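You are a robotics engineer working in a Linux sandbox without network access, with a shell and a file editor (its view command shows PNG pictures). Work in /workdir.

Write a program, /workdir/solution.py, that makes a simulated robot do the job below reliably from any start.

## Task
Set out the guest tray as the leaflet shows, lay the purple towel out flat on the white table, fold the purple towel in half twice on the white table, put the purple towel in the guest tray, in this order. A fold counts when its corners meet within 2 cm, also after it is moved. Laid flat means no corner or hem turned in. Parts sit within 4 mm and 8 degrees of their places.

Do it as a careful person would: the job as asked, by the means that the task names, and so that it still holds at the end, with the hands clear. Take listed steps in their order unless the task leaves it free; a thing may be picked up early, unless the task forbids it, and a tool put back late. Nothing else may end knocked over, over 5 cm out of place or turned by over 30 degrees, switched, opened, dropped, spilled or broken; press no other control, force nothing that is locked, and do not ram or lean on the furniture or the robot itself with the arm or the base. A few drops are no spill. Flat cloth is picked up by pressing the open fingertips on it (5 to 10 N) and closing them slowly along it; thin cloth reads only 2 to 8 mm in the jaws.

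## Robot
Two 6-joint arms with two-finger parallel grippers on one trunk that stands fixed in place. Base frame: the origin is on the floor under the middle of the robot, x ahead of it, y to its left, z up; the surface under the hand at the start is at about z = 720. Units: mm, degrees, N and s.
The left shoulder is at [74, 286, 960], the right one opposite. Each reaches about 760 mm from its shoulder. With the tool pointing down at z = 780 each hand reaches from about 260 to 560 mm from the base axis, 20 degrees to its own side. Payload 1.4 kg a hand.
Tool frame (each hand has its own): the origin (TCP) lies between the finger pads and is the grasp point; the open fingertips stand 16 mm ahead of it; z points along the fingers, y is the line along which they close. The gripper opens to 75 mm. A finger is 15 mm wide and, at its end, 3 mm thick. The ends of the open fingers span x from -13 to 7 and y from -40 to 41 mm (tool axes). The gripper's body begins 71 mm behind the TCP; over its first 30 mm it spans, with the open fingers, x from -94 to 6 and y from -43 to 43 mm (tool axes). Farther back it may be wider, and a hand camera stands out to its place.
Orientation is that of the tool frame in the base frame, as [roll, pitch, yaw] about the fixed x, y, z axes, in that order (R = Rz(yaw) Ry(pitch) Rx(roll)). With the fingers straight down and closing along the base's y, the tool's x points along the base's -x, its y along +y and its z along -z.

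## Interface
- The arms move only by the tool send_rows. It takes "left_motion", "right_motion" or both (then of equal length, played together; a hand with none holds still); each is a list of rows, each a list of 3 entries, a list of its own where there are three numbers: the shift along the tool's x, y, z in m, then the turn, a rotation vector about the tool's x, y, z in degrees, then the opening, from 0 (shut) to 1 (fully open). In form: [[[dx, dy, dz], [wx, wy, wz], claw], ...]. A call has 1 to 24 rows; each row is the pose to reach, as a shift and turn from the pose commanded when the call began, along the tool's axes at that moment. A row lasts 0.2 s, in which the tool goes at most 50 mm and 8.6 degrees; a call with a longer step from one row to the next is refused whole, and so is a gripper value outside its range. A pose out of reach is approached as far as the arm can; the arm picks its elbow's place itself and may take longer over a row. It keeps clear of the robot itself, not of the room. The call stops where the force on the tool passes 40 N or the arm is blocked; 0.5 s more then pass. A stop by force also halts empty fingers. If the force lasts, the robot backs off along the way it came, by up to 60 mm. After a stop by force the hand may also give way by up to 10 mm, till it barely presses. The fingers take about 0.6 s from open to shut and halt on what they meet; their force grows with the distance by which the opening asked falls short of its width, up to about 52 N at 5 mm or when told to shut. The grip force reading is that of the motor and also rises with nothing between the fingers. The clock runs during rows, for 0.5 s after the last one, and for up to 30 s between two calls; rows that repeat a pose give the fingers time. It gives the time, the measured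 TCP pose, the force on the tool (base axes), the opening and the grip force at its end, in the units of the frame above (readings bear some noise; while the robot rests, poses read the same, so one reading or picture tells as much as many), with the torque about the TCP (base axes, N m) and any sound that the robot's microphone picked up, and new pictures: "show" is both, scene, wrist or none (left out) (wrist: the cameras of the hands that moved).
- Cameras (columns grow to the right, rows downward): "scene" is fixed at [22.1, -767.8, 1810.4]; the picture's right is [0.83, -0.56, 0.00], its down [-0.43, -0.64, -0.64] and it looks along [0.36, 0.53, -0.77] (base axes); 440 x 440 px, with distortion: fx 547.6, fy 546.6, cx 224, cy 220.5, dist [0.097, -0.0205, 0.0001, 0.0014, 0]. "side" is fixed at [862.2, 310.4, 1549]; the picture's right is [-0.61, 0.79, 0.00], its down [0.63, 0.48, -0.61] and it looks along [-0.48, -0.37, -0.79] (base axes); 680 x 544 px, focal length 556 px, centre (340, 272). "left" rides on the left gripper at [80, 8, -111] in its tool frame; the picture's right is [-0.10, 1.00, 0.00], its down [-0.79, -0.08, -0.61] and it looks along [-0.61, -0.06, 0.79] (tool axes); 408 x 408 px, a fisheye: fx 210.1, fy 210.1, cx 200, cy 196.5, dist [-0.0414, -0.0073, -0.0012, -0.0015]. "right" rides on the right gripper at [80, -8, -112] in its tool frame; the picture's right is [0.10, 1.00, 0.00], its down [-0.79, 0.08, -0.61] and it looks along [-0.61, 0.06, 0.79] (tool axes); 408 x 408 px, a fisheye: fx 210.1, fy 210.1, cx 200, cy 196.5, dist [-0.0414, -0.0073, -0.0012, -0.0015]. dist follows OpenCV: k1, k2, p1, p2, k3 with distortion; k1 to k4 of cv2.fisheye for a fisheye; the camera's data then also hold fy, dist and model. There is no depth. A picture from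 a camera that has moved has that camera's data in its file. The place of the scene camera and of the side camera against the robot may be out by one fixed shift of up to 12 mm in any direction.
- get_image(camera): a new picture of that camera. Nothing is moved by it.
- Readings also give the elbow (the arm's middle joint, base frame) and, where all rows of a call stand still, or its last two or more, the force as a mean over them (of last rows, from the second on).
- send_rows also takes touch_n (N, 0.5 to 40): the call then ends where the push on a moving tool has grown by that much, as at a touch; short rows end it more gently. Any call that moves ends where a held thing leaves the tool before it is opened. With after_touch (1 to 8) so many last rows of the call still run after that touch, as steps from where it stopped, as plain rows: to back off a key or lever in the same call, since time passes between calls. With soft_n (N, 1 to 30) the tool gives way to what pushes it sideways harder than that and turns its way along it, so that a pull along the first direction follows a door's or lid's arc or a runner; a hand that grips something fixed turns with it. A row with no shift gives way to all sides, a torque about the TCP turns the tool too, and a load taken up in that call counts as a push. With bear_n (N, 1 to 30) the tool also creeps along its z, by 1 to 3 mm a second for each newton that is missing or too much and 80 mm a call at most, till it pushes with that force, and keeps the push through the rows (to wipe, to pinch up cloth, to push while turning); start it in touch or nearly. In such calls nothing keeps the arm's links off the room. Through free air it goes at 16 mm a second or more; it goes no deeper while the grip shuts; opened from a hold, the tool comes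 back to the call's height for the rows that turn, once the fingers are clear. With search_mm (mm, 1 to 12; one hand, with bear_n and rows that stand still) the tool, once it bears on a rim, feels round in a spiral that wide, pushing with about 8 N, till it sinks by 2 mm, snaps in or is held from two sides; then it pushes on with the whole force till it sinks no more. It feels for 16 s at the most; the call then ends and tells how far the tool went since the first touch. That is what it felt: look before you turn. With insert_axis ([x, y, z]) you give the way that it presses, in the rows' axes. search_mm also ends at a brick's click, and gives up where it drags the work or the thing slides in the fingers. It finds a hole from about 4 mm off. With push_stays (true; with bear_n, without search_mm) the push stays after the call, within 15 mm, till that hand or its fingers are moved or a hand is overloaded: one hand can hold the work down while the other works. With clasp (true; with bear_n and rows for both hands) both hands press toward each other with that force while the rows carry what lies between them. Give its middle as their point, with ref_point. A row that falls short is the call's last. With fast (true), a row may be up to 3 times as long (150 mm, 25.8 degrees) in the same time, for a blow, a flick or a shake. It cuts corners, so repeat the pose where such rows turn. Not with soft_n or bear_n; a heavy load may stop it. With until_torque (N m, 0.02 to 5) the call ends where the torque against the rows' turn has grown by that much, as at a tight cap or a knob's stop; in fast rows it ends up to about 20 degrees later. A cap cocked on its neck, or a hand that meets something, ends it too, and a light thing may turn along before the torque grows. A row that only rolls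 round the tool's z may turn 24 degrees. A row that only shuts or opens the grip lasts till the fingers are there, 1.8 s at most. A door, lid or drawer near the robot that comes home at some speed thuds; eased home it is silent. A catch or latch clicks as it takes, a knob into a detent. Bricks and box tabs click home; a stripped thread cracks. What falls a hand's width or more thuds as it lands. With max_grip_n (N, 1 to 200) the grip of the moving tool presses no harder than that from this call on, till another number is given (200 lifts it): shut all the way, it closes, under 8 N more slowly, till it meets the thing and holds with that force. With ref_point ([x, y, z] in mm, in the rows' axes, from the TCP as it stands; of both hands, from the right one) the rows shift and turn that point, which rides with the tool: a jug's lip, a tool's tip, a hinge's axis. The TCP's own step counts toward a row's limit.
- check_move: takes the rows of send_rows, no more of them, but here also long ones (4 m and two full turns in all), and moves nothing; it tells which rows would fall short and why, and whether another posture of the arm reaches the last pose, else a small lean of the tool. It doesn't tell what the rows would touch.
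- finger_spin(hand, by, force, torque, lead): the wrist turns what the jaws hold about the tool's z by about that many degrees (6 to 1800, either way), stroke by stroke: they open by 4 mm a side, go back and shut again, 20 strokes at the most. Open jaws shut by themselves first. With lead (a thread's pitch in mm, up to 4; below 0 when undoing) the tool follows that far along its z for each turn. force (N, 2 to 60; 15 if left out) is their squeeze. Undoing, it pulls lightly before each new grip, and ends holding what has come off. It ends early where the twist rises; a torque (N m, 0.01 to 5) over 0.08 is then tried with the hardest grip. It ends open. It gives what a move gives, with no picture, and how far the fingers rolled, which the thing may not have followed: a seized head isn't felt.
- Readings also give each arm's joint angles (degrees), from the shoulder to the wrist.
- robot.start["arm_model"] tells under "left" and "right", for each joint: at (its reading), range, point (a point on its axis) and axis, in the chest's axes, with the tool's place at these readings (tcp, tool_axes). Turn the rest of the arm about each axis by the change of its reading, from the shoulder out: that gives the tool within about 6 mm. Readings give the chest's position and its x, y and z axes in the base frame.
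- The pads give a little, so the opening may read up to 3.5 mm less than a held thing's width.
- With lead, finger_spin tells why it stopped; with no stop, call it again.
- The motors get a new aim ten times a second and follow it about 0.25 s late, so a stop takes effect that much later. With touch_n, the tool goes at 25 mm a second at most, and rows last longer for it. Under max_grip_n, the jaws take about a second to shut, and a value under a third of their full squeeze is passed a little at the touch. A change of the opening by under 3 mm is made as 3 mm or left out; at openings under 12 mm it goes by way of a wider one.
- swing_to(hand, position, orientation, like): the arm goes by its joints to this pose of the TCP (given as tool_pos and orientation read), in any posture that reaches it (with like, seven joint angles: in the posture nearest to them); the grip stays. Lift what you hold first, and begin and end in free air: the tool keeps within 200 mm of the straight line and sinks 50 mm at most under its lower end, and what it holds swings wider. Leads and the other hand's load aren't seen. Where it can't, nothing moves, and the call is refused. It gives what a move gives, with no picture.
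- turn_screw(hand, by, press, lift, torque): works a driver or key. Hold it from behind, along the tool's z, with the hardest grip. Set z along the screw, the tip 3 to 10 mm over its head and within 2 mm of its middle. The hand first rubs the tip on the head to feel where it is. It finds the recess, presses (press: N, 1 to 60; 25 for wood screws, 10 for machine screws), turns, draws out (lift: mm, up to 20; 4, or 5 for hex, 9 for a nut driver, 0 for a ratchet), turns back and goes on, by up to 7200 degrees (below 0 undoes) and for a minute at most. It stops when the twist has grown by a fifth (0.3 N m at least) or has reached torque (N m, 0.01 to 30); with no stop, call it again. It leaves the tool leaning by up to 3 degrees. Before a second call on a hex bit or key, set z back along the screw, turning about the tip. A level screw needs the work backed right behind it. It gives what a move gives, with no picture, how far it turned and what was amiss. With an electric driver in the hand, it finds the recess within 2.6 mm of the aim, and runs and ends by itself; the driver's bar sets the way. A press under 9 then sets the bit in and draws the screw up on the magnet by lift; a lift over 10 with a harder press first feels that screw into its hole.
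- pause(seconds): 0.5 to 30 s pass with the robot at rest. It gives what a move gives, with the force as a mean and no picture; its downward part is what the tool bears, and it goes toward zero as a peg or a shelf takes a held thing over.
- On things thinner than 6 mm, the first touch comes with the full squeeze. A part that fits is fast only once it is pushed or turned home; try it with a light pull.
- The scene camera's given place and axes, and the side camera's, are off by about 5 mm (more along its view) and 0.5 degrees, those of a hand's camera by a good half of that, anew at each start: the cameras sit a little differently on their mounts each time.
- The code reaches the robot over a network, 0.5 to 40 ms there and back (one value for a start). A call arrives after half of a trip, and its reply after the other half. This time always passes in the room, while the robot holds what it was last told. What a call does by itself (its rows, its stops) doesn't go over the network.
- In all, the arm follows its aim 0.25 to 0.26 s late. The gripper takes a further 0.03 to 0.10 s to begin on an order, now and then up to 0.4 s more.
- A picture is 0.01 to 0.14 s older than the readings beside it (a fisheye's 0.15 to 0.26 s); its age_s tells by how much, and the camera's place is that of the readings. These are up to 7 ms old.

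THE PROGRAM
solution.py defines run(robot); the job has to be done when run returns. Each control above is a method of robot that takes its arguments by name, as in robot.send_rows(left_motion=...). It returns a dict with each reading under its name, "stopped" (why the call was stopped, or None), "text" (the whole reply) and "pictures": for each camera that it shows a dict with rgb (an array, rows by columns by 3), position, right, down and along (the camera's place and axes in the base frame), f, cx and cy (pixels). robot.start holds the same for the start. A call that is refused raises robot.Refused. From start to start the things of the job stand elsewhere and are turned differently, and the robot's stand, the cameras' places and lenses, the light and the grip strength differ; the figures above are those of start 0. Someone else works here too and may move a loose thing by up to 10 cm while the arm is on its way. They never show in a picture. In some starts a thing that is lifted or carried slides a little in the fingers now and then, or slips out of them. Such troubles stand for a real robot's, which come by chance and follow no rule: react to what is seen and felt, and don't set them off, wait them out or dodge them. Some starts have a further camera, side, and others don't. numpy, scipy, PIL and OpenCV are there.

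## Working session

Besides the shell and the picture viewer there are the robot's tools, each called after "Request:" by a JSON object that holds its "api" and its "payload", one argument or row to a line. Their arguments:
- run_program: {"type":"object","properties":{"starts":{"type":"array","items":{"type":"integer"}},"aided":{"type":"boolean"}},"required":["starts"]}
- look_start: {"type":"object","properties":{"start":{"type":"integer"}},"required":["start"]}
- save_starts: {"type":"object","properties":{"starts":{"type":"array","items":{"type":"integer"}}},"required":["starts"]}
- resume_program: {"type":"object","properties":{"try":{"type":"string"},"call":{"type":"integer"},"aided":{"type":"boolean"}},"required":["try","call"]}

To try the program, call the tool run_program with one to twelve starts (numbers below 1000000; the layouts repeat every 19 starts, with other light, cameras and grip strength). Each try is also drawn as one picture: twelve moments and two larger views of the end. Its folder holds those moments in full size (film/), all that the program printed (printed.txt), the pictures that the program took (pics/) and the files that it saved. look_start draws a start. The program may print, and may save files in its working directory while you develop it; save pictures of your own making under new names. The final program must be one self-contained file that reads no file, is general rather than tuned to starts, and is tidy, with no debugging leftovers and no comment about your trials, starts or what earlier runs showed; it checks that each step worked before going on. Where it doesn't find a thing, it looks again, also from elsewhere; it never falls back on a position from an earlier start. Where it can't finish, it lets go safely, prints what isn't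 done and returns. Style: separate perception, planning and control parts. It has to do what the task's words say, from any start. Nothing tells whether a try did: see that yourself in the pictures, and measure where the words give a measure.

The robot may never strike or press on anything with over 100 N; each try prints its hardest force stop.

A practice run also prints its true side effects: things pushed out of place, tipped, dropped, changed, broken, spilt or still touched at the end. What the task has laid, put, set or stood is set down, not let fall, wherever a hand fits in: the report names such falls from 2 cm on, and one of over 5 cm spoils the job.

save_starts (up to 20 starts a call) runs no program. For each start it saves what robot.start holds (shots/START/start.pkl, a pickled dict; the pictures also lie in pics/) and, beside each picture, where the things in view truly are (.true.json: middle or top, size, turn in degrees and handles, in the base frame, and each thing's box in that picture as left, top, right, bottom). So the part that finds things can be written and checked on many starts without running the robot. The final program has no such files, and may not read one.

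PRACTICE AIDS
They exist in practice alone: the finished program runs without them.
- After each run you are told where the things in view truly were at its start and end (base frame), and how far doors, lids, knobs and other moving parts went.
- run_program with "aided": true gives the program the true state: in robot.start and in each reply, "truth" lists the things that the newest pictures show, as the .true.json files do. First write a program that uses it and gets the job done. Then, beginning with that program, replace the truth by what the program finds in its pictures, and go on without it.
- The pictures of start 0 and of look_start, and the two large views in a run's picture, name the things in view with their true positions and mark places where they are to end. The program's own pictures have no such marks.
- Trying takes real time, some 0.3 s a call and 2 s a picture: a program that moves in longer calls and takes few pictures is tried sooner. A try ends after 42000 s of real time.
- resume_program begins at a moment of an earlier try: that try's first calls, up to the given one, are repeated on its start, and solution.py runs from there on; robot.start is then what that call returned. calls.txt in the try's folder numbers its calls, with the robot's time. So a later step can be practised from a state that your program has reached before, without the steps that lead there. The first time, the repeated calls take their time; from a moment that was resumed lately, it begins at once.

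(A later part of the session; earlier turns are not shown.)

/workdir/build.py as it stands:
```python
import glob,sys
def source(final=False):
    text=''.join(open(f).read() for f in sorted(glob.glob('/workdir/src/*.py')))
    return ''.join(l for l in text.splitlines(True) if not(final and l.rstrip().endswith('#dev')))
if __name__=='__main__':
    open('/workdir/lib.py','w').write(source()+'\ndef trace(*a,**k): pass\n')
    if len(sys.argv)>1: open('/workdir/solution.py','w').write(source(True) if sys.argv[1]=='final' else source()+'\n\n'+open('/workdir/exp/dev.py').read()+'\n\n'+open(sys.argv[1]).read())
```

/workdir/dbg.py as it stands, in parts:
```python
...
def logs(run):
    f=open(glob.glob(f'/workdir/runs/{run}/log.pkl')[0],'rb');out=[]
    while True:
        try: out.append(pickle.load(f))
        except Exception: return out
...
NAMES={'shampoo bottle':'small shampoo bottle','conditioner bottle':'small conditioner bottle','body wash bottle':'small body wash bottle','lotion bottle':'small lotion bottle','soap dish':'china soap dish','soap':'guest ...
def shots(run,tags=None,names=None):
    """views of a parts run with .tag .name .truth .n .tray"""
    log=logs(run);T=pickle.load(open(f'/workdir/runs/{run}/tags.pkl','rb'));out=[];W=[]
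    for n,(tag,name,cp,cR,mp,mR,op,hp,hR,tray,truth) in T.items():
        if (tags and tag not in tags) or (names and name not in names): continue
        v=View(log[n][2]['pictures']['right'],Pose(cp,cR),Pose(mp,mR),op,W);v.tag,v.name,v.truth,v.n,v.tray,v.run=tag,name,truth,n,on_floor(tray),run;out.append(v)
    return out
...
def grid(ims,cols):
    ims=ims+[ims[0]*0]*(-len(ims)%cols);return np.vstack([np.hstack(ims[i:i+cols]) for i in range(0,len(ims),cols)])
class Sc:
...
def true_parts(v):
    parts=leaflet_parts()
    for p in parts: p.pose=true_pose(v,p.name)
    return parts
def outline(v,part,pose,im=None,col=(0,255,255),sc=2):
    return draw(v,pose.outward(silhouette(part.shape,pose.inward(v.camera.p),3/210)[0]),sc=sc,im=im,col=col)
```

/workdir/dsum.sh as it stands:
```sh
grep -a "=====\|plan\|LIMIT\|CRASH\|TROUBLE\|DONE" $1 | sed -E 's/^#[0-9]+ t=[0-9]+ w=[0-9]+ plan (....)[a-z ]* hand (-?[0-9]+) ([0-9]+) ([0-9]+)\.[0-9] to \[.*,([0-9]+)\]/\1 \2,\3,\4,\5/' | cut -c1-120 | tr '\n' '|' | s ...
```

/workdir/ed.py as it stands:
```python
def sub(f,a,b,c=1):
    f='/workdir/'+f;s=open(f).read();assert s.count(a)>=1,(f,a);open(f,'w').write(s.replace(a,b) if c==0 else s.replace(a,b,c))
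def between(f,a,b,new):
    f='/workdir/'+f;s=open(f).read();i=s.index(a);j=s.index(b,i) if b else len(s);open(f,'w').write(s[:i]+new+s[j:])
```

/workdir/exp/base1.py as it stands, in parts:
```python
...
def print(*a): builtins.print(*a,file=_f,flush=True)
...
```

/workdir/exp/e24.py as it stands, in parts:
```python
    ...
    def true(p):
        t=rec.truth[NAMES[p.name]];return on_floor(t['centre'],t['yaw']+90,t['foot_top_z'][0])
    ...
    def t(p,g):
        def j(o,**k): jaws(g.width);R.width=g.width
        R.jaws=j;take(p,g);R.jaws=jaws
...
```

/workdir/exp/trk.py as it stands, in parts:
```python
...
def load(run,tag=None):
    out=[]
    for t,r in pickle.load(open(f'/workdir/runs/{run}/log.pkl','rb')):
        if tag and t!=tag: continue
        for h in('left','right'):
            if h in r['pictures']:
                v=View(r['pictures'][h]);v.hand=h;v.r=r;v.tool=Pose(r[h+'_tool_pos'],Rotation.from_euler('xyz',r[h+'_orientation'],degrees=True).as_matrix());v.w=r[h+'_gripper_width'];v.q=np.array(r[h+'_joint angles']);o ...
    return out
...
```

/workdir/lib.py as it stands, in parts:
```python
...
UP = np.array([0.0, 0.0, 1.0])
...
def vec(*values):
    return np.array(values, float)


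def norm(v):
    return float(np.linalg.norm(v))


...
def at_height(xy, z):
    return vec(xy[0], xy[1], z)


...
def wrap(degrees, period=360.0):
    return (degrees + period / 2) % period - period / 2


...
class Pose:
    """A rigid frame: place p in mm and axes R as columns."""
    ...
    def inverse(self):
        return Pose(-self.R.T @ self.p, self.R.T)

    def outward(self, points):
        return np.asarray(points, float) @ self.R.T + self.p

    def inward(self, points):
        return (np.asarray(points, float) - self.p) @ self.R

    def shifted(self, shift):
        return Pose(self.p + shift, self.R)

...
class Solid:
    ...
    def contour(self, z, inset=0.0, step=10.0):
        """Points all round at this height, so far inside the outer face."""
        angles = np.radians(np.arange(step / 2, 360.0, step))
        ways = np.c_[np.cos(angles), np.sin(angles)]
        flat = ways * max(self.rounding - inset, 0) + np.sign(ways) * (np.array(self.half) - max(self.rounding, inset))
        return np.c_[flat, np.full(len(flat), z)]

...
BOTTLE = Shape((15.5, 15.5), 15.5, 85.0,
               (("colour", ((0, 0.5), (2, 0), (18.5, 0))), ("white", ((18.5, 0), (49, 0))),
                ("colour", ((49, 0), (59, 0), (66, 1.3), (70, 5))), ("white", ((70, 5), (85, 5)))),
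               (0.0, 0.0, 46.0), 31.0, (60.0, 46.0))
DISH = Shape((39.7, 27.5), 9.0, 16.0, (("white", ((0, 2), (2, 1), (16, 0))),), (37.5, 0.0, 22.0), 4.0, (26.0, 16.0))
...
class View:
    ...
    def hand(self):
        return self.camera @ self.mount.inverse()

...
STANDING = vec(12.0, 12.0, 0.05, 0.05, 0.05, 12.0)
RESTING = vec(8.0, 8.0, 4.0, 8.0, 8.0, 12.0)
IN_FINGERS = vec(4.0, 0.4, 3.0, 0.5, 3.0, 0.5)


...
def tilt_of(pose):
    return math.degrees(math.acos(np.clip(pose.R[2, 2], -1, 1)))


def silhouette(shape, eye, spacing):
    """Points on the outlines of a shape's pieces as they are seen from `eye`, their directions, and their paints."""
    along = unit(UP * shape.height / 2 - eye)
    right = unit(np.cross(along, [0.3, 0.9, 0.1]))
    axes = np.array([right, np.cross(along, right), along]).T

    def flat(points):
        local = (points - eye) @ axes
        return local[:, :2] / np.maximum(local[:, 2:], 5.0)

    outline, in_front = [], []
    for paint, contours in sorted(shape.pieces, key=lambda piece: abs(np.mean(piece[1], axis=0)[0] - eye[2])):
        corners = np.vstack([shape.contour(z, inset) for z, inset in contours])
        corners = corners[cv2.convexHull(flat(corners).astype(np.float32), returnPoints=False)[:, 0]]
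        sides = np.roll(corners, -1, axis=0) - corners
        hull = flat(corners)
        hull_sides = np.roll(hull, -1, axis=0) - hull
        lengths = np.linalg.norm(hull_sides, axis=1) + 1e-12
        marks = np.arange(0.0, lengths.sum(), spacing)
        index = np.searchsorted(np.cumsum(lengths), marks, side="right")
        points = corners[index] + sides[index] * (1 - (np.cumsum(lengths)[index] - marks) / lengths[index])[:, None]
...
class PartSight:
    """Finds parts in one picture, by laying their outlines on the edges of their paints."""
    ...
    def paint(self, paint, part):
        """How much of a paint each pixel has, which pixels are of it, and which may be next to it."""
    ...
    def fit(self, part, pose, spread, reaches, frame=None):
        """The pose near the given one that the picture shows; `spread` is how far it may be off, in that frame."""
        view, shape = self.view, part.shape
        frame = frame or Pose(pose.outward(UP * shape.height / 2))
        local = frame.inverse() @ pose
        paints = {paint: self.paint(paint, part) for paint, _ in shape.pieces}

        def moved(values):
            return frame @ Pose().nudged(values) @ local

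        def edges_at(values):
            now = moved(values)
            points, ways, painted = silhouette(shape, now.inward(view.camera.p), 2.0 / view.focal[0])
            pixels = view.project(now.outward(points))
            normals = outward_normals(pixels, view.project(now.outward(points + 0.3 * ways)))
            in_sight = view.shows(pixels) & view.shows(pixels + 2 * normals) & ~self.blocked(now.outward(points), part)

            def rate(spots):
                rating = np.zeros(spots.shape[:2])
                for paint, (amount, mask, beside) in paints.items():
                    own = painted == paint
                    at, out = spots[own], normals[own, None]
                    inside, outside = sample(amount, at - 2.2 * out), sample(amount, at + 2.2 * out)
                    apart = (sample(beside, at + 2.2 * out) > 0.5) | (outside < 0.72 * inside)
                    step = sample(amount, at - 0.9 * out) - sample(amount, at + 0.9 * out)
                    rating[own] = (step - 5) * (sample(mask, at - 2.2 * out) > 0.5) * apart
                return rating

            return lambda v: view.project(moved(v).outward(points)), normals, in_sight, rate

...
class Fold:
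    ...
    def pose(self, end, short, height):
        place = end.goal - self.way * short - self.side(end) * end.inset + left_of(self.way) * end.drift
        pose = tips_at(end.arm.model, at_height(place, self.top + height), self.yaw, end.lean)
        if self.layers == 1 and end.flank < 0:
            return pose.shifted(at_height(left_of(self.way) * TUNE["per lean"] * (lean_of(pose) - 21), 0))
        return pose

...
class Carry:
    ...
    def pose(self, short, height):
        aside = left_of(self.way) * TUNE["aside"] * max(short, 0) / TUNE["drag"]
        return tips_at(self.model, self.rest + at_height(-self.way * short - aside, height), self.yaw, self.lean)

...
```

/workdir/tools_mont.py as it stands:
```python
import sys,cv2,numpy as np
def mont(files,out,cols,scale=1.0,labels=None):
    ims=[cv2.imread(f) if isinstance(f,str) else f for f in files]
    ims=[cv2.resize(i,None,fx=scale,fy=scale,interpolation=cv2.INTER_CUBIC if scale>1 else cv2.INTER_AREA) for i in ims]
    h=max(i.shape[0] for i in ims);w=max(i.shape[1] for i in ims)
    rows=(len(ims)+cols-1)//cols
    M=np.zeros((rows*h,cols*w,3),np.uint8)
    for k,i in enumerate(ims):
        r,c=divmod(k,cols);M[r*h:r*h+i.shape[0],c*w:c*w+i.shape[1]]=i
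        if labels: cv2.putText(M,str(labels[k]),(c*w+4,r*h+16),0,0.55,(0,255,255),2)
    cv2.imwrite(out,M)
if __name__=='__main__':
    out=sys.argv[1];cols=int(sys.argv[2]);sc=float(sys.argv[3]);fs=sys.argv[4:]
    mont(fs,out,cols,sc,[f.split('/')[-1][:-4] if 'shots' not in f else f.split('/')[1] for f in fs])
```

```bash
cd /workdir; for k in 0 1 3 4 7 8 9 14 15; do grep -a -A1 " check " runs/027_start$k/out.txt | grep -a -v "^--" | sed -E 's/ t=[0-9]+ w=[0-9]+//' | paste - - | grep -a -v bottle | awk -v k=$k '{print k, $0}' | sed -E 's/\t#[0-9]+ +seat/ >/' | head -7; done
```

```text
0 #138 check 81 91 | err [-1,-4,-3] seat [0,1,0] tilt 0 > soap dish [6,-19,-33] 10 2
0 #165 check 83 99 | err [0,-8,-1] seat [-1,2,0] tilt 5 > soap dish [-6,-20,13] 19 -1
0 #194 check 92 102 | err [-1,-6,-2] seat [0,1,0] tilt 0 > soap dish [-9,-13,-21] 11 -2
0 #223 check 93 112 | err [0,-6,-3] seat [3,0,0] tilt 4 > soap dish [37,-19,6] 9 0
0 #253 check 87 105 | err [0,-8,-2] seat [3,0,0] tilt 4 > soap dish [34,-33,7] 11 -1
0 #282 check 74 92 | err [0,-9,0] seat [0,1,0] tilt 0 > soap dish [-1,-28,-3] 14 -2
0 #317 check 84 101 | err [-1,-3,0] seat [-1,-1,0] tilt 0 > soap dish [-16,-6,2] 1 0
1 #127 check 86 99 | err [0,-4,-2] seat [3,1,0] tilt 4 > soap dish [32,-19,7] 9 -2
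1 #172 check 70 85 | err [0,-4,0] seat [-1,0,0] tilt 0 > soap dish [-4,-14,-2] 12 -2
1 #219 check 42 56 | err [-1,-7,0] seat [4,-1,0] tilt 4 > soap dish [42,-58,31] 9 4
1 #248 check 86 104 | err [0,-6,-3] seat [-1,4,0] tilt 6 > soap dish [-5,21,8] 16 1
1 #276 check 93 108 | err [0,-5,-1] seat [3,4,5] tilt 0 > soap dish [32,21,42] 10 -1
1 #332 check 59 73 | err [0,-9,-2] seat [1,1,0] tilt 0 > soap dish [9,-37,-13] 13 -3
1 #361 check 90 104 | err [-1,-6,-1] seat [1,1,0] tilt 0 > soap dish [3,-4,-11] 11 0
3 #119 check 89 95 | err [0,0,0] seat [1,-1,0] tilt 0 > soap dish [6,-5,4] 0 -1
3 #206 check 69 69 | err [0,-1,-2] seat [3,0,0] tilt 0 > soap [23,-13,-21] 2 0
3 #244 check 123 189 | err [0,-2,0] seat [-1,1,0] tilt 0 > jar [6,-25,-5] 3 -25
3 #340 check 66 83 | err [0,-1,0] seat [0,1,0] tilt 0 > lid [14,5,-4] 3 -87
4 #115 check 76 94 | err [0,-5,-2] seat [1,0,0] tilt 0 > soap dish [7,-28,-22] 12 -1
4 #143 check 88 96 | err [1,-1,-1] seat [3,1,0] tilt 4 > soap dish [39,2,22] 2 -1
4 #161 check 68 68 | err [1,-2,-2] seat [-5,-1,0] tilt 0 > soap [-42,-20,-25] 2 0
4 #219 check 67 67 | err [0,-2,-2] seat [-1,1,0] tilt 0 > soap [-2,-7,-24] 1 0
4 #239 check 113 176 | err [1,0,0] seat [-1,1,0] tilt 0 > jar [13,5,-4] 1 -30
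4 #260 check 67 90 | err [1,-1,0] seat [-1,2,0] tilt 0 > lid [12,17,-4] 2 14
7 #111 check 97 109 | err [0,-3,-2] seat [-1,0,0] tilt 0 > soap dish [-11,-13,-16] 9 -1
7 #214 check 89 106 | err [0,-6,-2] seat [1,6,5] tilt 0 > soap dish [19,29,34] 10 0
7 #252 check 91 108 | err [-1,-6,-3] seat [-1,3,0] tilt 5 > soap dish [-12,17,7] 16 -1
7 #281 check 84 101 | err [1,-7,-1] seat [3,5,5] tilt 0 > soap dish [41,30,41] 12 -2
7 #309 check 101 116 | err [0,-5,-2] seat [3,3,5] tilt 0 > soap dish [37,18,34] 7 0
7 #337 check 105 118 | err [-1,-6,-1] seat [1,4,5] tilt 0 > soap dish [9,28,36] 8 0
7 #374 check 97 114 | err [-1,-6,-1] seat [0,0,0] tilt 0 > soap dish [0,-4,-11] 10 0
8 #157 check 70 83 | err [-1,-6,-3] seat [3,1,0] tilt 4 > soap dish [28,-29,-3] 10 -2
8 #186 check 74 91 | err [0,-3,-1] seat [0,0,0] tilt 0 > soap dish [11,-24,-15] 3 1
8 #207 check 69 69 | err [0,-2,-2] seat [-1,0,0] tilt 0 > soap [1,-13,-22] 2 0
8 #227 check 117 175 | err [0,-1,-1] seat [-1,1,0] tilt 0 > jar [-3,5,-10] 1 -62
9 #128 check 81 103 | err [0,-5,-3] seat [-1,1,0] tilt 5 > soap dish [-16,-15,-6] 16 -2
9 #157 check 84 105 | err [0,-5,-1] seat [2,3,5] tilt 0 > soap dish [27,10,37] 10 -3
9 #191 check 84 96 | err [-1,-6,-5] seat [5,5,5] tilt 0 > soap dish [46,14,-2] 6 -1
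9 #235 check 96 107 | err [0,-2,0] seat [-1,0,0] tilt 0 > soap dish [-15,-4,3] 0 0
9 #264 check 68 70 | err [0,1,-1] seat [0,-3,0] tilt 0 > soap [-1,-7,-12] 0 0
9 #284 check 101 186 | err [0,-3,0] seat [0,-1,0] tilt 0 > jar [6,-61,-2] 7 -75
9 #308 check 100 189 | err [1,-3,-1] seat [0,-1,0] tilt 0 > jar [13,-62,-8] 7 -71
14 #144 check 82 97 | err [0,-5,-2] seat [-4,0,0] tilt 4 > soap dish [-49,-28,14] 12 -2
14 #207 check 91 100 | err [0,-5,-2] seat [1,1,0] tilt 4 > soap dish [26,-20,7] 11 2
14 #262 check 41 58 | err [-4,-6,-1] seat [-2,-1,0] tilt 0 > soap dish [-46,-43,-7] 4 3
14 #289 check 97 112 | err [-1,-5,-1] seat [-1,-1,0] tilt 0 > soap dish [-9,-18,-10] 11 0
14 #318 check 89 99 | err [0,-6,-2] seat [-1,0,0] tilt 0 > soap dish [-10,-21,-16] 11 -2
14 #344 check 82 104 | err [0,-7,-2] seat [1,2,0] tilt 4 > soap dish [19,-18,3] 10 -1
15 #124 check 88 92 | err [-1,-1,0] seat [0,1,0] tilt 0 > soap dish [-7,8,3] 1 0
15 #169 check 65 65 | err [0,-1,-2] seat [-2,1,0] tilt 0 > soap [-23,4,-21] 1 1
15 #191 check 122 172 | err [0,0,1] seat [0,1,0] tilt 0 > jar [3,9,3] 0 -44
15 #271 check 44 56 | err [0,-2,0] seat [1,0,0] tilt 0 > lid [22,-17,-5] 2 -14
```

```bash
cd /workdir; grep -a -v "locate" runs/027_start8/out.txt | sed -E 's/ t=[0-9]+ w=[0-9]+//' | grep -a "^#\|^   #" | grep -a -B8 -A6 "out of reach" | cut -c1-220 | head -40;  grep -a -v "locate" runs/027_start18/out.txt | sed -E 's/ t=[0-9]+ w=[0-9]+//' | grep -a "^#\|^   #" | grep -a -B6 -A3 "left the tool" | cut -c1-200 | head -20; grep -a "locate body" runs/027_start18/out.txt | sed -n 2,5p
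```

```text
   #223 t=397.4 stopped in row 1 (right hand): the force on the tool changed by as much as was asked; the  
#223 down 0.3 | err [-1,-1,17] seat [-2,1,0] tilt 1
#224   load 68 118 [-23,1,423] | err [1,-3,-1] seat [-2,1,0] tilt 1
#225 open 60.5 | err [0,-2,-1] seat [-1,1,0] tilt 0
#227 check 117 175 | err [0,-1,-1] seat [-1,1,0] tilt 0
#227   seat jar [-3,5,-10] 1 -62
#227 plan lid hand 81 8 62.0 to [419,-276,784]
#230   watch lid [-3,2,0] | err [-3,0,0] seat [-192,-94,-56] tilt 0
   #231 t=409.4  ["right hand out of reach, approached as far as the arm can:row 2 (row 2: the arm would meet the robot's body; short by 8.0 mm and"]
#231 TROUBLE a move of the right hand ended early (right hand out of reach,approached as far as the arm can)
#237   seat shampoo bottle [17,14,0] 0 -1
#237   seat conditioner bottle [10,12,0] 0 -1
#237   seat body wash bottle [0,14,0] 0 -1
#237   seat lotion bottle [-5,13,0] 0 -2
#237   seat soap [-3,8,-22] 2 0
#237   seat soap dish [12,-16,0] 0 0
#237   seat jar [-3,-2,0] 0 -1
#237 plan lid hand 81 8 62.0 to [419,-276,784]
#240   watch lid [3,-1,0] | err [-1,-1,0] seat [-192,-94,-56] tilt 0
   #241 t=431.1  ["right hand out of reach, approached as far as the arm can:row 2 (row 2: the arm would meet the robot's body; short by 5.0 mm and"]
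#241 TROUBLE a move of the right hand ended early (right hand out of reach,approached as far as the arm can)
#247   seat shampoo bottle [17,-5,0] 0 -1
#247   seat conditioner bottle [10,12,0] 0 0
#247   seat body wash bottle [-1,13,0] 0 -1
#247   seat lotion bottle [-21,43,-67] 2 -78
#247   seat soap [-7,10,-21] 2 1
#247   seat soap dish [14,-17,0] 0 0
#247   seat jar [4,15,0] 0 1
#247 plan lid hand 82 8 62.0 to [419,-276,784]
#250   watch lid [2,-5,0] | err [-1,-1,0] seat [-192,-94,-56] tilt 0
   #251 t=454.4  ["right hand out of reach, approached as far as the arm can:row 2 (row 2: the arm would meet the robot's body; short by 5.0 mm and"]
#251 TROUBLE a move of the right hand ended early (right hand out of reach,approached as far as the arm can)
#257   seat shampoo bottle [14,-7,0] 0 -2
#257   seat conditioner bottle [6,12,0] 0 -1
#257   seat body wash bottle [-4,11,0] 0 0
#257   seat lotion bottle [-18,25,-47] 2 -58
#257   seat soap [-10,6,-16] 1 0
#257   seat soap dish [13,-16,0] 0 0
#257   seat jar [-2,-4,0] 0 0
#257 plan lid hand 85 0 62.0 to [419,-276,784]
#58 check 113 181 | err [0,-1,0] seat [1,0,0] tilt 0
#58   seat conditioner bottle [13,-23,-9] 2 -89
#58 plan body wash bottle hand -77 0 60.0 to [323,-124,734]
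#61   watch body wash bottle [-8,-31,0] | err [0,-3,0] seat [168,-244,-6] tilt 0
#63   watch body wash bottle [1,0,0] | err [0,-3,0] seat [168,-244,-6] tilt 0
#66 shut 29.4 [-11,-1,6] | err [1,-3,-1] seat [167,-244,-6] tilt 1
   #68 t=126.9 stopped in row 6 (right hand): the held thing left the tool; the commanded pose is now the 
#68 TROUBLE a move of the right hand ended early (stopped in row 6 (right hand): the held thing left the tool; the commanded pose is now the measured one)
#74   seat shampoo bottle [15,9,0] 0 0
#74   seat conditioner bottle [8,9,0] 0 2
#74 TROUBLE the fingers have no room at the body wash bottle
#14 t=23 w=61   locate body wash bottle standing 34 [492,-369,728]
#74 t=136 w=421   locate body wash bottle as_before 12 None
#74 t=136 w=422   locate body wash bottle standing 12 None
#74 t=136 w=424   locate body wash bottle toppled 67 [498,-368,735]
```

View /workdir/runs/027_start18/film.png

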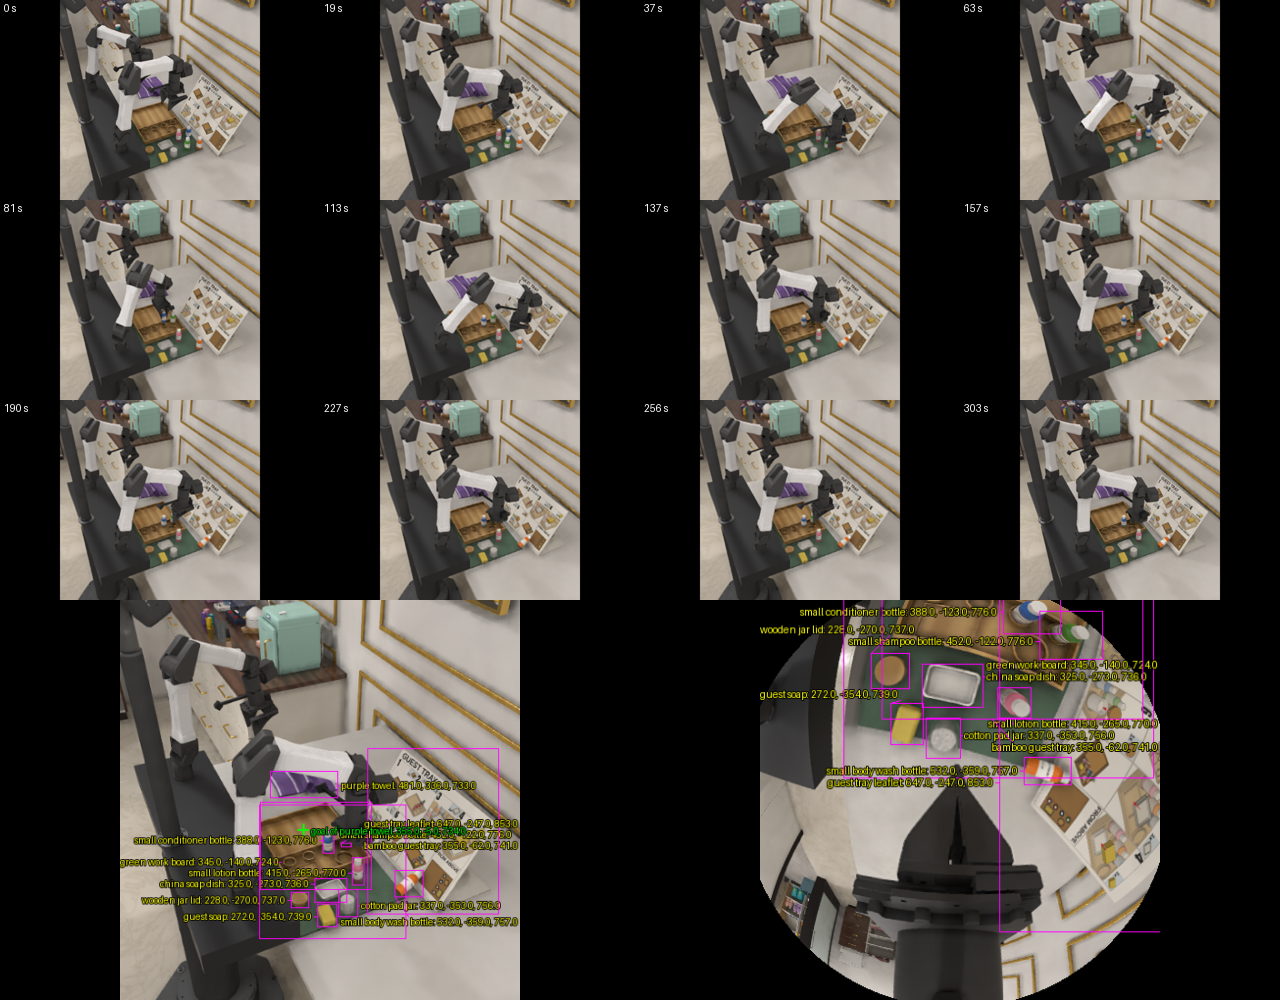

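```bash
cd /workdir
python - <<'E'
from ed import *
sub('src/e_parts.py','def silhouette(shape, eye, spacing):','def silhouette(shape, eye, spacing, sunk=0.0):')
sub('src/e_parts.py','''as they are seen from `eye`, their directions, and their paints."""''','''as they are seen from `eye`, their directions, and their paints.

    What is lower than `sunk` is hidden by the rim of a seat.
    """''')
sub('src/e_parts.py','shape.contour(z, inset) for z, inset in contours','shape.contour(max(z, sunk), inset) for z, inset in contours')
sub('src/e_parts.py','''        paints = {paint: self.paint(paint, part) for paint, _ in shape.pieces}
''','''        paints = {paint: self.paint(paint, part) for paint, _ in shape.pieces}
        off_seat = self.scene.tray.inward(pose.p) - part.seat
        sunk = part.depth - max(off_seat[2], 0) - SUNK if norm(off_seat[:2]) < 8 and part.base is None else 0.0
''')
sub('src/e_parts.py','2.0 / view.focal[0])','2.0 / view.focal[0], sunk)')
sub('src/e_parts.py','IN_FINGERS = vec(4.0, 0.4, 3.0, 0.5, 3.0, 0.5)','IN_FINGERS = vec(4.0, 0.4, 3.0, 0.5, 3.0, 0.5)\nSUNK = 1.0')
E
python build.py; cat > t76.py <<'E'
from dbg import *
import lib
rows=[];ims=[]
for k in (0,1,3,4,7,8,9,14,15):
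    for v in shots(f'027_start{k}',('check_seat',),('soap dish',)):
        parts=true_parts(v);p=parts[4];t=v.truth[NAMES[p.name]];T=np.array(v.truth['bamboo guest tray']['centre'])
        ps=PartSight(v,Sc(v),parts);seat=v.tray@Pose(p.seat);true=np.r_[np.array(t['centre'][:2])-T[:2]-p.seat[:2],t['centre'][2]-742,t['tilt']]
        o=[]
        for lib.SUNK in (1.0,-1.0):
          for sp in (STANDING,vec(8,8,3,2,2,12)):
            s=ps.fit(p,seat,sp,(8,5,3,2,2));off=seat.inverse()@s.pose;o.append(f'{off.outward(UP*8)-UP*8} {tilt_of(off):.0f} {s.agreeing}/{s.in_sight}'.ljust(30))
        rows.append((true[2]>1,f'{k:2} {v.n} {str(true).ljust(22)}'+'|'.join(o)))
        if len(ims)<6 and v.n<200 and k<8: ims.append(outline(v,p,seat,sc=3)[:640,150:1050][::2,::2])
for r in sorted(rows)[::2]: print(r[1])
cv2.imwrite('tmp/a.png',grid(ims,3))
E
python t76.py
```

```text
 0 138 [-0.2  1.2  0.   0. ] [-0.7  1.1 -0. ] 0 82/93      |[-0.6  1.  -0.3] 1 81/93      |[-0.7  1.1 -0. ] 0 79/93      |[-0.5  0.6 -0.8] 0 79/93      
 0 282 [-0.2  1.2  0.   0. ] [-0.3  0.2 -0. ] 0 74/112     |[-0.9 -6.  -3.9] 3 57/85      |[-0.3  0.2 -0. ] 0 75/110     |[-1.  -4.3 -3.1] 5 81/106     
 1 172 [-1.2  0.2  0.   0. ] [-0.2 -3.2 -0. ] 0 47/86      |[-2.4 -5.  -6.1] 3 69/84      |[-0.3 -2.1 -0. ] 0 46/86      |[-1.9 -3.8 -4.7] 2 73/84      
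 1 361 [0.8 1.2 0.  0. ]     [ 0.5  1.2 -0. ] 0 85/112     |[ 0.3 -1.4 -2.1] 4 90/111     |[ 0.5  1.1 -0. ] 0 85/112     |[ 0.4 -0.8 -1.5] 4 102/110    
 3 119 [ 0.8 -0.8  0.   0. ] [ 0.7 -0.6  0. ] 0 86/93      |[ 0.5 -0.1  0.7] 1 87/93      |[ 0.7 -0.7  0. ] 0 74/91      |[ 0.5 -0.1  0.8] 1 77/94      
 7 111 [-1.2  0.2  0.   0. ] [-0.7  0.3  0. ] 0 77/110     |[-0.9 -2.  -2.1] 4 95/111     |[-0.7  0.2 -0. ] 0 77/111     |[-0.9 -1.4 -1.4] 3 103/111    
 7 427 [-1.2  0.2  0.   0. ] [-1.4  0.1  0. ] 0 88/108     |[-1.7  0.5  0.7] 1 92/108     |[-1.5  0.1  0. ] 0 90/108     |[-1.3 -0.8 -0.7] 3 87/108     
 9 235 [-1.2  0.2  0.   0. ] [-1.4 -0.5  0. ] 0 95/109     |[-1.7 -0.1  0.6] 0 97/112     |[-1.4 -0.5  0. ] 0 90/108     |[-1.8  0.   0.8] 0 96/111     
14 289 [-1.2 -0.8  0.   0. ] [-0.6 -0.2 -0. ] 0 95/114     |[-0.8 -2.9 -2.1] 5 100/118    |[-0.5 -0.3 -0. ] 0 82/114     |[-0.8 -2.4 -2. ] 4 107/115    
15 124 [-0.2  1.2  0.   0. ] [-0.7  0.7  0. ] 0 87/92      |[-0.8  1.1  0.6] 0 88/92      |[-0.7  0.7  0. ] 0 78/93      |[-0.8  1.   0.5] 0 78/93      
 0 223 [2.8 0.2 3.  4. ]     [ 3.4 -2.9 -0. ] 0 77/117     |[ 3.3 -2.5 -0.2] 3 90/118     |[ 3.3 -2.4  0. ] 0 85/116     |[ 3.3 -2.1  0.2] 3 104/119    
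 1 127 [2.8 1.2 3.  4. ]     [ 3.1 -3.   0. ] 0 67/102     |[ 3.  -2.7 -0.2] 4 86/101     |[ 3.1 -2.4  0. ] 0 76/102     |[ 3.2 -2.   0.4] 3 89/100     
 1 248 [-1.2  4.2  3.   6. ] [-0.8  3.4  0. ] 0 74/105     |[-2.1 -1.2 -3.8] 2 49/108     |[-1.   1.4 -0. ] 0 42/107     |[-1.3  0.2 -2.2] 4 55/107     
 1 407 [0.8 1.2 2.  4. ]     [ 1.1 -1.2  0. ] 0 73/104     |[ 1.  -2.6 -0.3] 4 79/102     |[ 1.  -2.3  0. ] 0 61/102     |[ 1.1 -2.   0.2] 4 90/102     
 7 214 [0.8 6.2 5.  0. ]     [ 0.1  0.9 -0. ] 0 68/109     |[1.6 1.8 1.9] 3 73/107        |[-0.   1.4 -0. ] 0 84/109     |[1.6 2.6 2.6] 3 88/108        
 7 281 [2.8 5.2 5.  0. ]     [2.  1.7 0. ] 0 62/104        |[3.7 1.9 1.6] 3 57/104        |[ 2.   1.6 -0. ] 0 66/104     |[3.8 2.5 2.4] 3 81/103        
 7 337 [0.8 4.2 5.  0. ]     [-0.6  1.1 -0. ] 0 98/128     |[1.1 2.2 3.2] 4 111/127       |[-0.7  1.3  0. ] 0 98/127     |[1.2 2.7 3.7] 3 119/126       
 8 157 [2.8 1.2 3.  4. ]     [ 2.9 -3.6 -0. ] 0 52/88      |[ 1.  -5.4 -4.6] 3 75/88      |[ 2.9 -3.  -0. ] 0 55/90      |[ 1.5 -4.2 -3.2] 3 81/89      
 9 157 [1.8 3.2 5.  0. ]     [ 1.3 -0.3 -0. ] 0 64/112     |[-0.  -2.5 -3. ] 1 79/113     |[ 1.3 -0.4 -0. ] 0 77/110     |[ 0.6 -1.3 -1.3] 1 81/107     
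14 144 [-4.2  0.2  3.   4. ] [-4.9 -2.3  0. ] 0 52/99      |[-6.4 -5.7 -2.6] 1 60/84      |[-5.3 -4.  -0. ] 0 67/107     |[-6.3 -4.9 -2.8] 2 88/110     
14 344 [0.8 2.2 2.  4. ]     [ 1.5 -0.8  0. ] 0 73/112     |[ 1.4 -2.5 -0.5] 4 77/109     |[ 1.5 -1.6  0. ] 0 68/112     |[ 1.4 -1.9 -0.1] 3 90/109     
```

View /workdir/tmp/a.png

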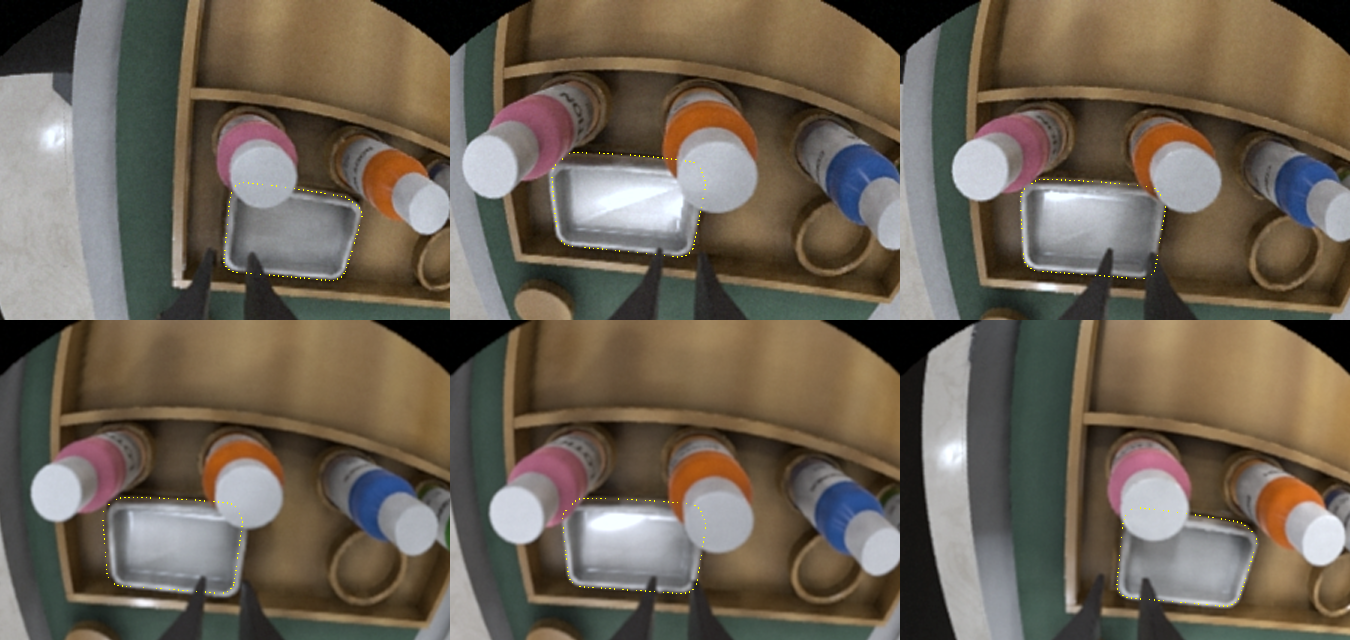

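```bash
cd /workdir; cat > t77.py <<'E'
from dbg import *
import lib,collections
E=collections.defaultdict(list);ims=[]
for k in (0,1,3,4,7,8,9,14,15):
    for v in shots(f'027_start{k}',('see_load',)):
        parts=true_parts(v);p=[q for q in parts if q.name==v.name][0];t=v.truth[NAMES[p.name]];T=np.array(v.truth['bamboo guest tray']['centre'])
        if t['tilt']>1 or norm(np.array(t['centre'][:2])-T[:2]-p.seat[:2])>10: continue
        h=t['foot_top_z'][0]-p.seat[2]
        if not p.depth+1<h<p.depth+12: continue
        ps=PartSight(v,Sc(v),parts);pose=p.pose.shifted(at_height(v.tray.p[:2]-T[:2],0))
        s=ps.fit(p,pose.shifted(vec(1,1,1)),vec(4,4,3,.5,3,.5),(7,5,3,2,2),v.hand)
        e=np.r_[s.pose.p-pose.p,wrap(s.pose.yaw-pose.yaw,180),tilt_of(s.pose),s.agreeing/s.in_sight*10]
        key=p.name if p.shape is not BOTTLE else 'bottle'
        if p.shape is DISH: key+=' %d'%(np.sign(v.hand.R[1,0]))
        E[key].append(e)
        if p.shape is DISH and len(ims)<3 and k in (0,7,9)[len(ims):len(ims)+1]: ims.append(outline(v,p,s.pose,sc=3)[:900,150:1050][::2,::2])
for k,e in E.items(): print(k,len(e),np.mean(e,0),np.std(e,0))
cv2.imwrite('tmp/a.png',grid(ims,3))
E
python t77.py; python - <<'E'
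import json,glob
t=json.load(open(glob.glob('/workdir/shots/0/pics/*right.true.json')[0]))['things']
print([x for x in t if 'dish' in x['name']])
E
```

```text
bottle 51 [ 0.3  0.1  0.7 -0.   0.6  6.6] [0.8 0.8 0.9 0.  0.4 1.1]
soap dish 1 27 [ 0.3 -0.5  0.3  0.   0.6  7.5] [0.9 1.4 1.1 0.1 0.4 1.3]
soap 7 [ 0.5 -1.1  0.4 -0.1  0.3  8.2] [0.4 0.8 1.4 0.1 0.2 0.9]
jar 8 [1.2 0.2 0.2 0.  0.4 5.9] [0.8 1.5 0.2 0.  0.3 0.6]
lid 8 [ 1.  -0.1  0.4 -0.   0.4  9.5] [0.5 1.  0.4 0.  0.2 0.4]
soap dish -1 2 [ 0.9  1.7 -0.7  0.1  1.3  8.5] [0.2 0.8 0.  0.  0.4 0. ]
[{'name': 'china soap dish', 'centre': [375.0, -323.0, 736.0], 'size': [55.0, 79.0, 16.0], 'yaw': -88.0, 'tilt': 0, 'foot_top_z': [728.0, 744.0], 'box': [171, 84, 211, 135]}]
```

View /workdir/tmp/a.png

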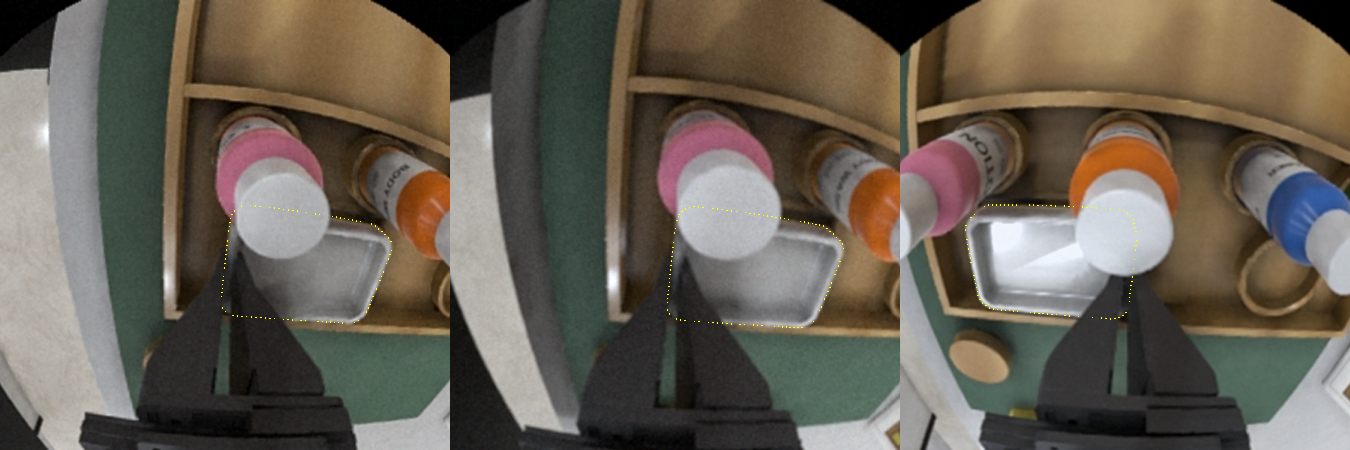

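```bash
cd /workdir; for k in 0 3 4 8 9 15; do echo; echo -n "$k: "; grep -a " plan \| down \| felt \|TROUBLE\| check \|  load" runs/027_start$k/out.txt | awk '{ if ($4=="plan") printf "\n  %s%s ", substr($5,1,4), ($6=="dish"?"D":""); else if ($4=="load") {l=$(NF-2)} else if ($4=="TROUBLE") printf "TR "; else if ($4=="down") printf "%s>d%s(%s) ",l,$(NF-2),$5; else printf "%s%s ", substr($4,1,1), $(NF-2)}' | grep "jar \|lid \|soap \[" | cut -c1-330; done;  grep -a -v "locate" runs/027_start15/out.txt | sed -E 's/ t=[0-9]+ w=[0-9]+//' | grep -a "^#\|^   #" | grep -a -B4 -A12 "left the tool;" | cut -c1-170 | head -18; grep -a -v "locate" runs/027_start1/out.txt | sed -E 's/ t=[0-9]+ w=[0-9]+//' | grep -a "^#\|^   #" | grep -a -B4  "   #.*left the tool;" | cut -c1-170; grep -a "out of reach" runs/027_start14/out.txt | cut -c1-200
```

```text
0:   soap [-2,-1,18]>d[5,0,10](9.2) f[6,0,6] c[-6,1,0] TR 
  soap [-4,1,17]>d[4,2,10](10.1) f[7,-2,6] c[-5,2,0] TR 
  soap [-3,0,16]>d[0,-1,0](-1.7) c[1,1,0] 
  jar [-3,-4,17]>d[1,-2,11](11.1) f[4,-2,7] [-19,-2,13]>d[-2,0,0](-0.7) c[-1,-1,0] 
  lid [-1,-1,14]>d[-1,-1,0](-1.1) c[-1,-1,0] 

3:   soap [161,-158,-11]>d[168,-167,-11](4.2) [166,-165,-9]>d[163,-162,-11](4.2) [167,-164,-7]>d[166,-163,-11](3.9) [166,-163,-9]>d[163,-161,-11](3.5) TR [168,-164,-4]>d[165,-162,-11](2.8) 
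  soap [0,3,18]>d[6,-3,10](10.6) f[6,-6,6] [-1,0,17]>d[2,0,1](1.0) c[3,0,0] 
  jar [-2,1,17]>d[4,0,11](11.3) f[4,-1,10] [-4,1,18]>d[2,-1,11](11.2) f[3,-2,8] [-9,2,19]>d[-1,2,0](-0.5) c[-1,1,0] 
  lid [-3,0,10]>d[2,-1,6](6.8) f[3,-2,2] [-8,-1,10]>d[2,-1,6](6.4) f[4,-1,4] [-4,-1,6]>d[3,-1,6](7.2) f[4,-1,2] [-5,-1,12]>d[2,-1,6](6.2) f[3,-2,2] TR [-166,-164,-54]>d[-164,-162,-56](3.1) [-163,-164,-50]>d[-164,-163,-56](3.2) [-163,-165,-50]>d[-165,-162,-56](3.1) 
  lid [-4,1,8]>d[0,1,0](-0.7) c[0,1,0] 

4:   soap [0,1,18]>d[0,3,4](3.7) f[2,-1,1] c[-5,-1,0] TR 
  soap [-3,0,16]>d[5,1,10](10.1) f[6,-2,7] [1,1,16]>d[-1,1,0](-0.3) c[-1,1,0] 
  jar [-2,-1,17]>d[-2,1,0](0.1) c[-1,1,0] 
  lid [-2,0,10]>d[-1,2,0](-0.4) c[-1,2,0] 

8:   soap [-2,1,17]>d[-1,0,0](-0.1) c[-1,0,0] 
  jar [-3,1,17]>d[-2,1,0](0.3) c[-1,1,0] 
  lid TR 
  lid TR 
  lid TR 
  lid TR 
  lid TR 
  lid TR 
  lid TR 
  lid TR 
  lid TR 
  lid TR 

9:   soap [0,-3,16]>d[0,-3,0](0.1) c[0,-3,0] 
  jar [-3,1,16]>d[0,-1,0](-0.3) c[0,-1,0] TR 
  jar [-3,0,16]>d[0,-1,0](-0.5) c[0,-1,0] TR 
  jar [-2,-2,15]>d[-1,-1,0](0.8) c[-1,0,0] TR 
  jar [-1,-2,14]>d[-1,-2,0](2.2) f[-1,-2,0] c[-1,1,0] 
  lid [-3,-1,10]>d[3,1,6](6.0) f[6,2,4] [-3,2,6]>d[-1,1,2](1.7) c[-2,1,0] TR 
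  lid TR 
  lid TR 
  jar 
  jar TR 

15:   soap [-1,1,18]>d[-2,1,0](1.4) c[-2,1,0] 
  jar [1,0,16]>d[-1,2,0](-0.2) c[0,1,0] 
  lid [-1,2,10]>d[-1,2,4](4.5) f[0,1,4] [-5,-1,6]>d[4,1,6](5.7) f[3,1,4] [-7,-4,6]>d[4,-1,6](7.5) f[6,-1,4] [-5,-1,6]>d[3,-1,6](7.4) f[5,-1,4] TR [-168,-162,-54]>d[-165,-161,-56](2.2) 
  lid [-3,0,10]>d[1,0,6](6.8) f[0,-1,0] c[1,0,0] 
#124 plan soap hand -92 0 75.0 to [341,-326,739]
#126   watch soap [1,-12,0] | err [-1,-4,1] seat [-51,-169,-11] tilt 0
#128   watch soap [11,1,0] | err [0,-4,1] seat [-51,-169,-11] tilt 0
#133 shut 61.5 [3,-6,11] | err [0,-4,0] seat [-51,-169,-11] tilt 0
   #135 t=223.8 stopped in row 1 (right hand): the held thing left the tool; the commanded pose is now the 
#135 TROUBLE a move of the right hand ended early (stopped in row 1 (right hand): the held thing left the tool; the commanded pose is now the measured one)
#138   load 0 105 [-3,0,294] | err [217,26,28] seat [-51,-170,-11] tilt 0
#140   load 0 105 [-3,0,294] | err [214,27,6] seat [-51,-170,-11] tilt 0
#141 down -8.0 | err [214,27,6] seat [-51,-170,-11] tilt 0
#142   load 0 105 [-3,0,294] | err [212,28,-7] seat [-51,-170,-11] tilt 0
#143 open 74.9 | err [212,28,-7] seat [-51,-170,-11] tilt 0
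#150   seat shampoo bottle [15,14,0] 0 -2
#150   seat conditioner bottle [-5,10,0] 0 -1
#150   seat body wash bottle [-8,13,0] 0 1
#150   seat lotion bottle [-11,18,0] 0 0
#150   seat soap dish [-6,-4,0] 0 0
#150 plan soap hand -92 0 75.0 to [341,-326,739]
#152   watch soap [9,-32,0] | err [0,-4,1] seat [-51,-170,-11] tilt 0
#135   watch soap dish [-9,-5,-32] | err [0,-3,-1] seat [3,1,0] tilt 4
#137   watch soap dish [-1,-4,-15] | err [0,-3,-3] seat [3,1,0] tilt 4
   #140 t=252.3 stopped in row 1 (right hand): the force on the tool changed by as much as was asked; the  
#143 shut 3.7 [15,14,-27] | err [-2,-3,-3] seat [5,1,2] tilt 2
   #145 t=259.4 stopped in row 4 (right hand): the held thing left the tool; the commanded pose is now the 
--
#284   watch soap dish [-9,-6,-25] | err [-1,-4,-1] seat [3,4,5] tilt 0
#286   watch soap dish [4,-8,-4] | err [-1,-5,-1] seat [3,4,5] tilt 0
   #289 t=530.5 stopped in row 1 (right hand): the force on the tool changed by as much as was asked; the  
#292 shut 3.3 [13,14,-23] | err [-2,-6,-2] seat [4,5,5] tilt 2
   #294 t=537.6 stopped in row 4 (right hand): the held thing left the tool; the commanded pose is now the 
   #389 t=794.2  ['right hand out of reach, approached as far as the arm can:row 2 (row 2: joint 6 at its end (1 is at the shoulder); short by 0.0 ']
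   #393 t=796.4  ['right hand out of reach, approached as far as the arm can:row 1 (row 1: joint 6 at its end (1 is at the shoulder); short by 10.0']
#393 t=796 w=3705 TROUBLE a move of the right hand ended early (right hand out of reach,approached as far as the arm can)
```

```bash
cd /workdir; python - <<'E'
from dbg import *
import glob
for r in sorted(glob.glob('runs/013_*'))[:1]:
    seen=set()
    for name,kw,res in logs(r[5:]):
        if name=='check_move':
            key=tuple(res)
            if key not in seen and len(seen)<4: seen.add(key);print({k:str(v)[:260] for k,v in res.items() if k!='text' and not k.startswith(('left_','right_','chest'))})
E
grep -a -v "locate" runs/027_start14/out.txt | sed -E 's/ t=[0-9]+ w=[0-9]+//' | grep -a "^#\|^   #" | grep -a -B7 "#389.*reach" | cut -c1-150
```

```text
#380   feel clock: 770.9
#380 felt 8.3 | err [0,-7,7] seat [-11,1,0] tilt 7
#381   load 53 59 [12,-389,213] | err [0,-13,3] seat [-11,1,0] tilt 7
#383   load 53 69 [19,-389,214] | err [-2,-12,3] seat [-4,2,8] tilt 6
#385   load 45 63 [16,-390,206] | err [-3,-10,4] seat [4,5,5] tilt 14
   #388 t=777.0 stopped in row 1 (right hand): the force on the tool changed by as much as was asked; the  
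#388 down 11.5 | err [-3,-7,9] seat [4,2,4] tilt 4
   #389 t=794.2  ['right hand out of reach, approached as far as the arm can:row 2 (row 2: joint 6 at its end (1 is at the shoulder); short by 0.0 ']
```

```bash
cd /workdir; grep -n "check_move" -A3 exp/*.py | cut -c1-260 | head -20; ls runs/012* runs/013*; head -c 900 runs/013*/printed.txt runs/012*/calls.txt | cut -c1-300 | head -20
```

```text
exp/e1.py:17:        r=robot.check_move(right_motion=[[[0,0,0.05],[0,0,0],1],[[-0.5,0,0],[0,0,0],1]]);print(r)
exp/e1.py-18-        r=robot.get_image(camera='right');print({k:v for k,v in r.items() if k!='pictures'})
exp/e1.py-19-    finally: b.save()
--
exp/e10.py:12:        r = robot.check_move(**kw); return {k: v for k, v in r.items() if 'short' in k}
exp/e10.py-13-    def short(bad, side):
exp/e10.py-14-        for k, v in bad.items():
exp/e10.py-15-            if side in k:
--
exp/e6.py:10:        r = robot.check_move(**{arm.side + '_motion': [[(s.p / 1000).tolist(), turn_vector(s.R).tolist(), 1.0] for s in st]})
exp/e6.py-11-        bad = [v for k, v in r.items() if 'short' in k]
exp/e6.py-12-        if bad and VARIANT == 0 and np.random.rand() < .15: say('      ', p, a, str(bad)[:300])
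exp/e6.py-13-        return 'X' if bad else '.'
runs/012_start2:
calls.txt
film
film.png
log.pkl
out.txt
pics
printed.txt
solution.py

runs/012_start21:
calls.txt
film
film.png
log.pkl
out.txt
pics
printed.txt
solution.py

runs/012_start40:
calls.txt
film
film.png
log.pkl
out.txt
pics
printed.txt
solution.py

runs/012_start59:
calls.txt
film
film.png
log.pkl
out.txt
pics
printed.txt
solution.py

runs/013_start45:
calls.txt
film
film.png
log.pkl
out.txt
pics
printed.txt
solution.py

runs/013_start7:
calls.txt
film
film.png
log.pkl
out.txt
pics
printed.txt
solution.py
==> runs/013_start45/printed.txt <==

==> runs/013_start7/printed.txt <==

==> runs/012_start2/calls.txt <==
1 0.1 s get_image
2 3.1 s send_rows
3 3.2 s get_image
4 5.8 s send_rows
5 5.9 s get_image
6 9.1 s send_rows
7 9.2 s get_image
8 11.8 s send_rows
9 14.6 s send_rows
10 14.6 s get_image
11 17.5 s send_rows
12 17.5 s get_image
13 21.4 s send_rows
14 21.4 s get_image
15 24.1 s send_rows
```

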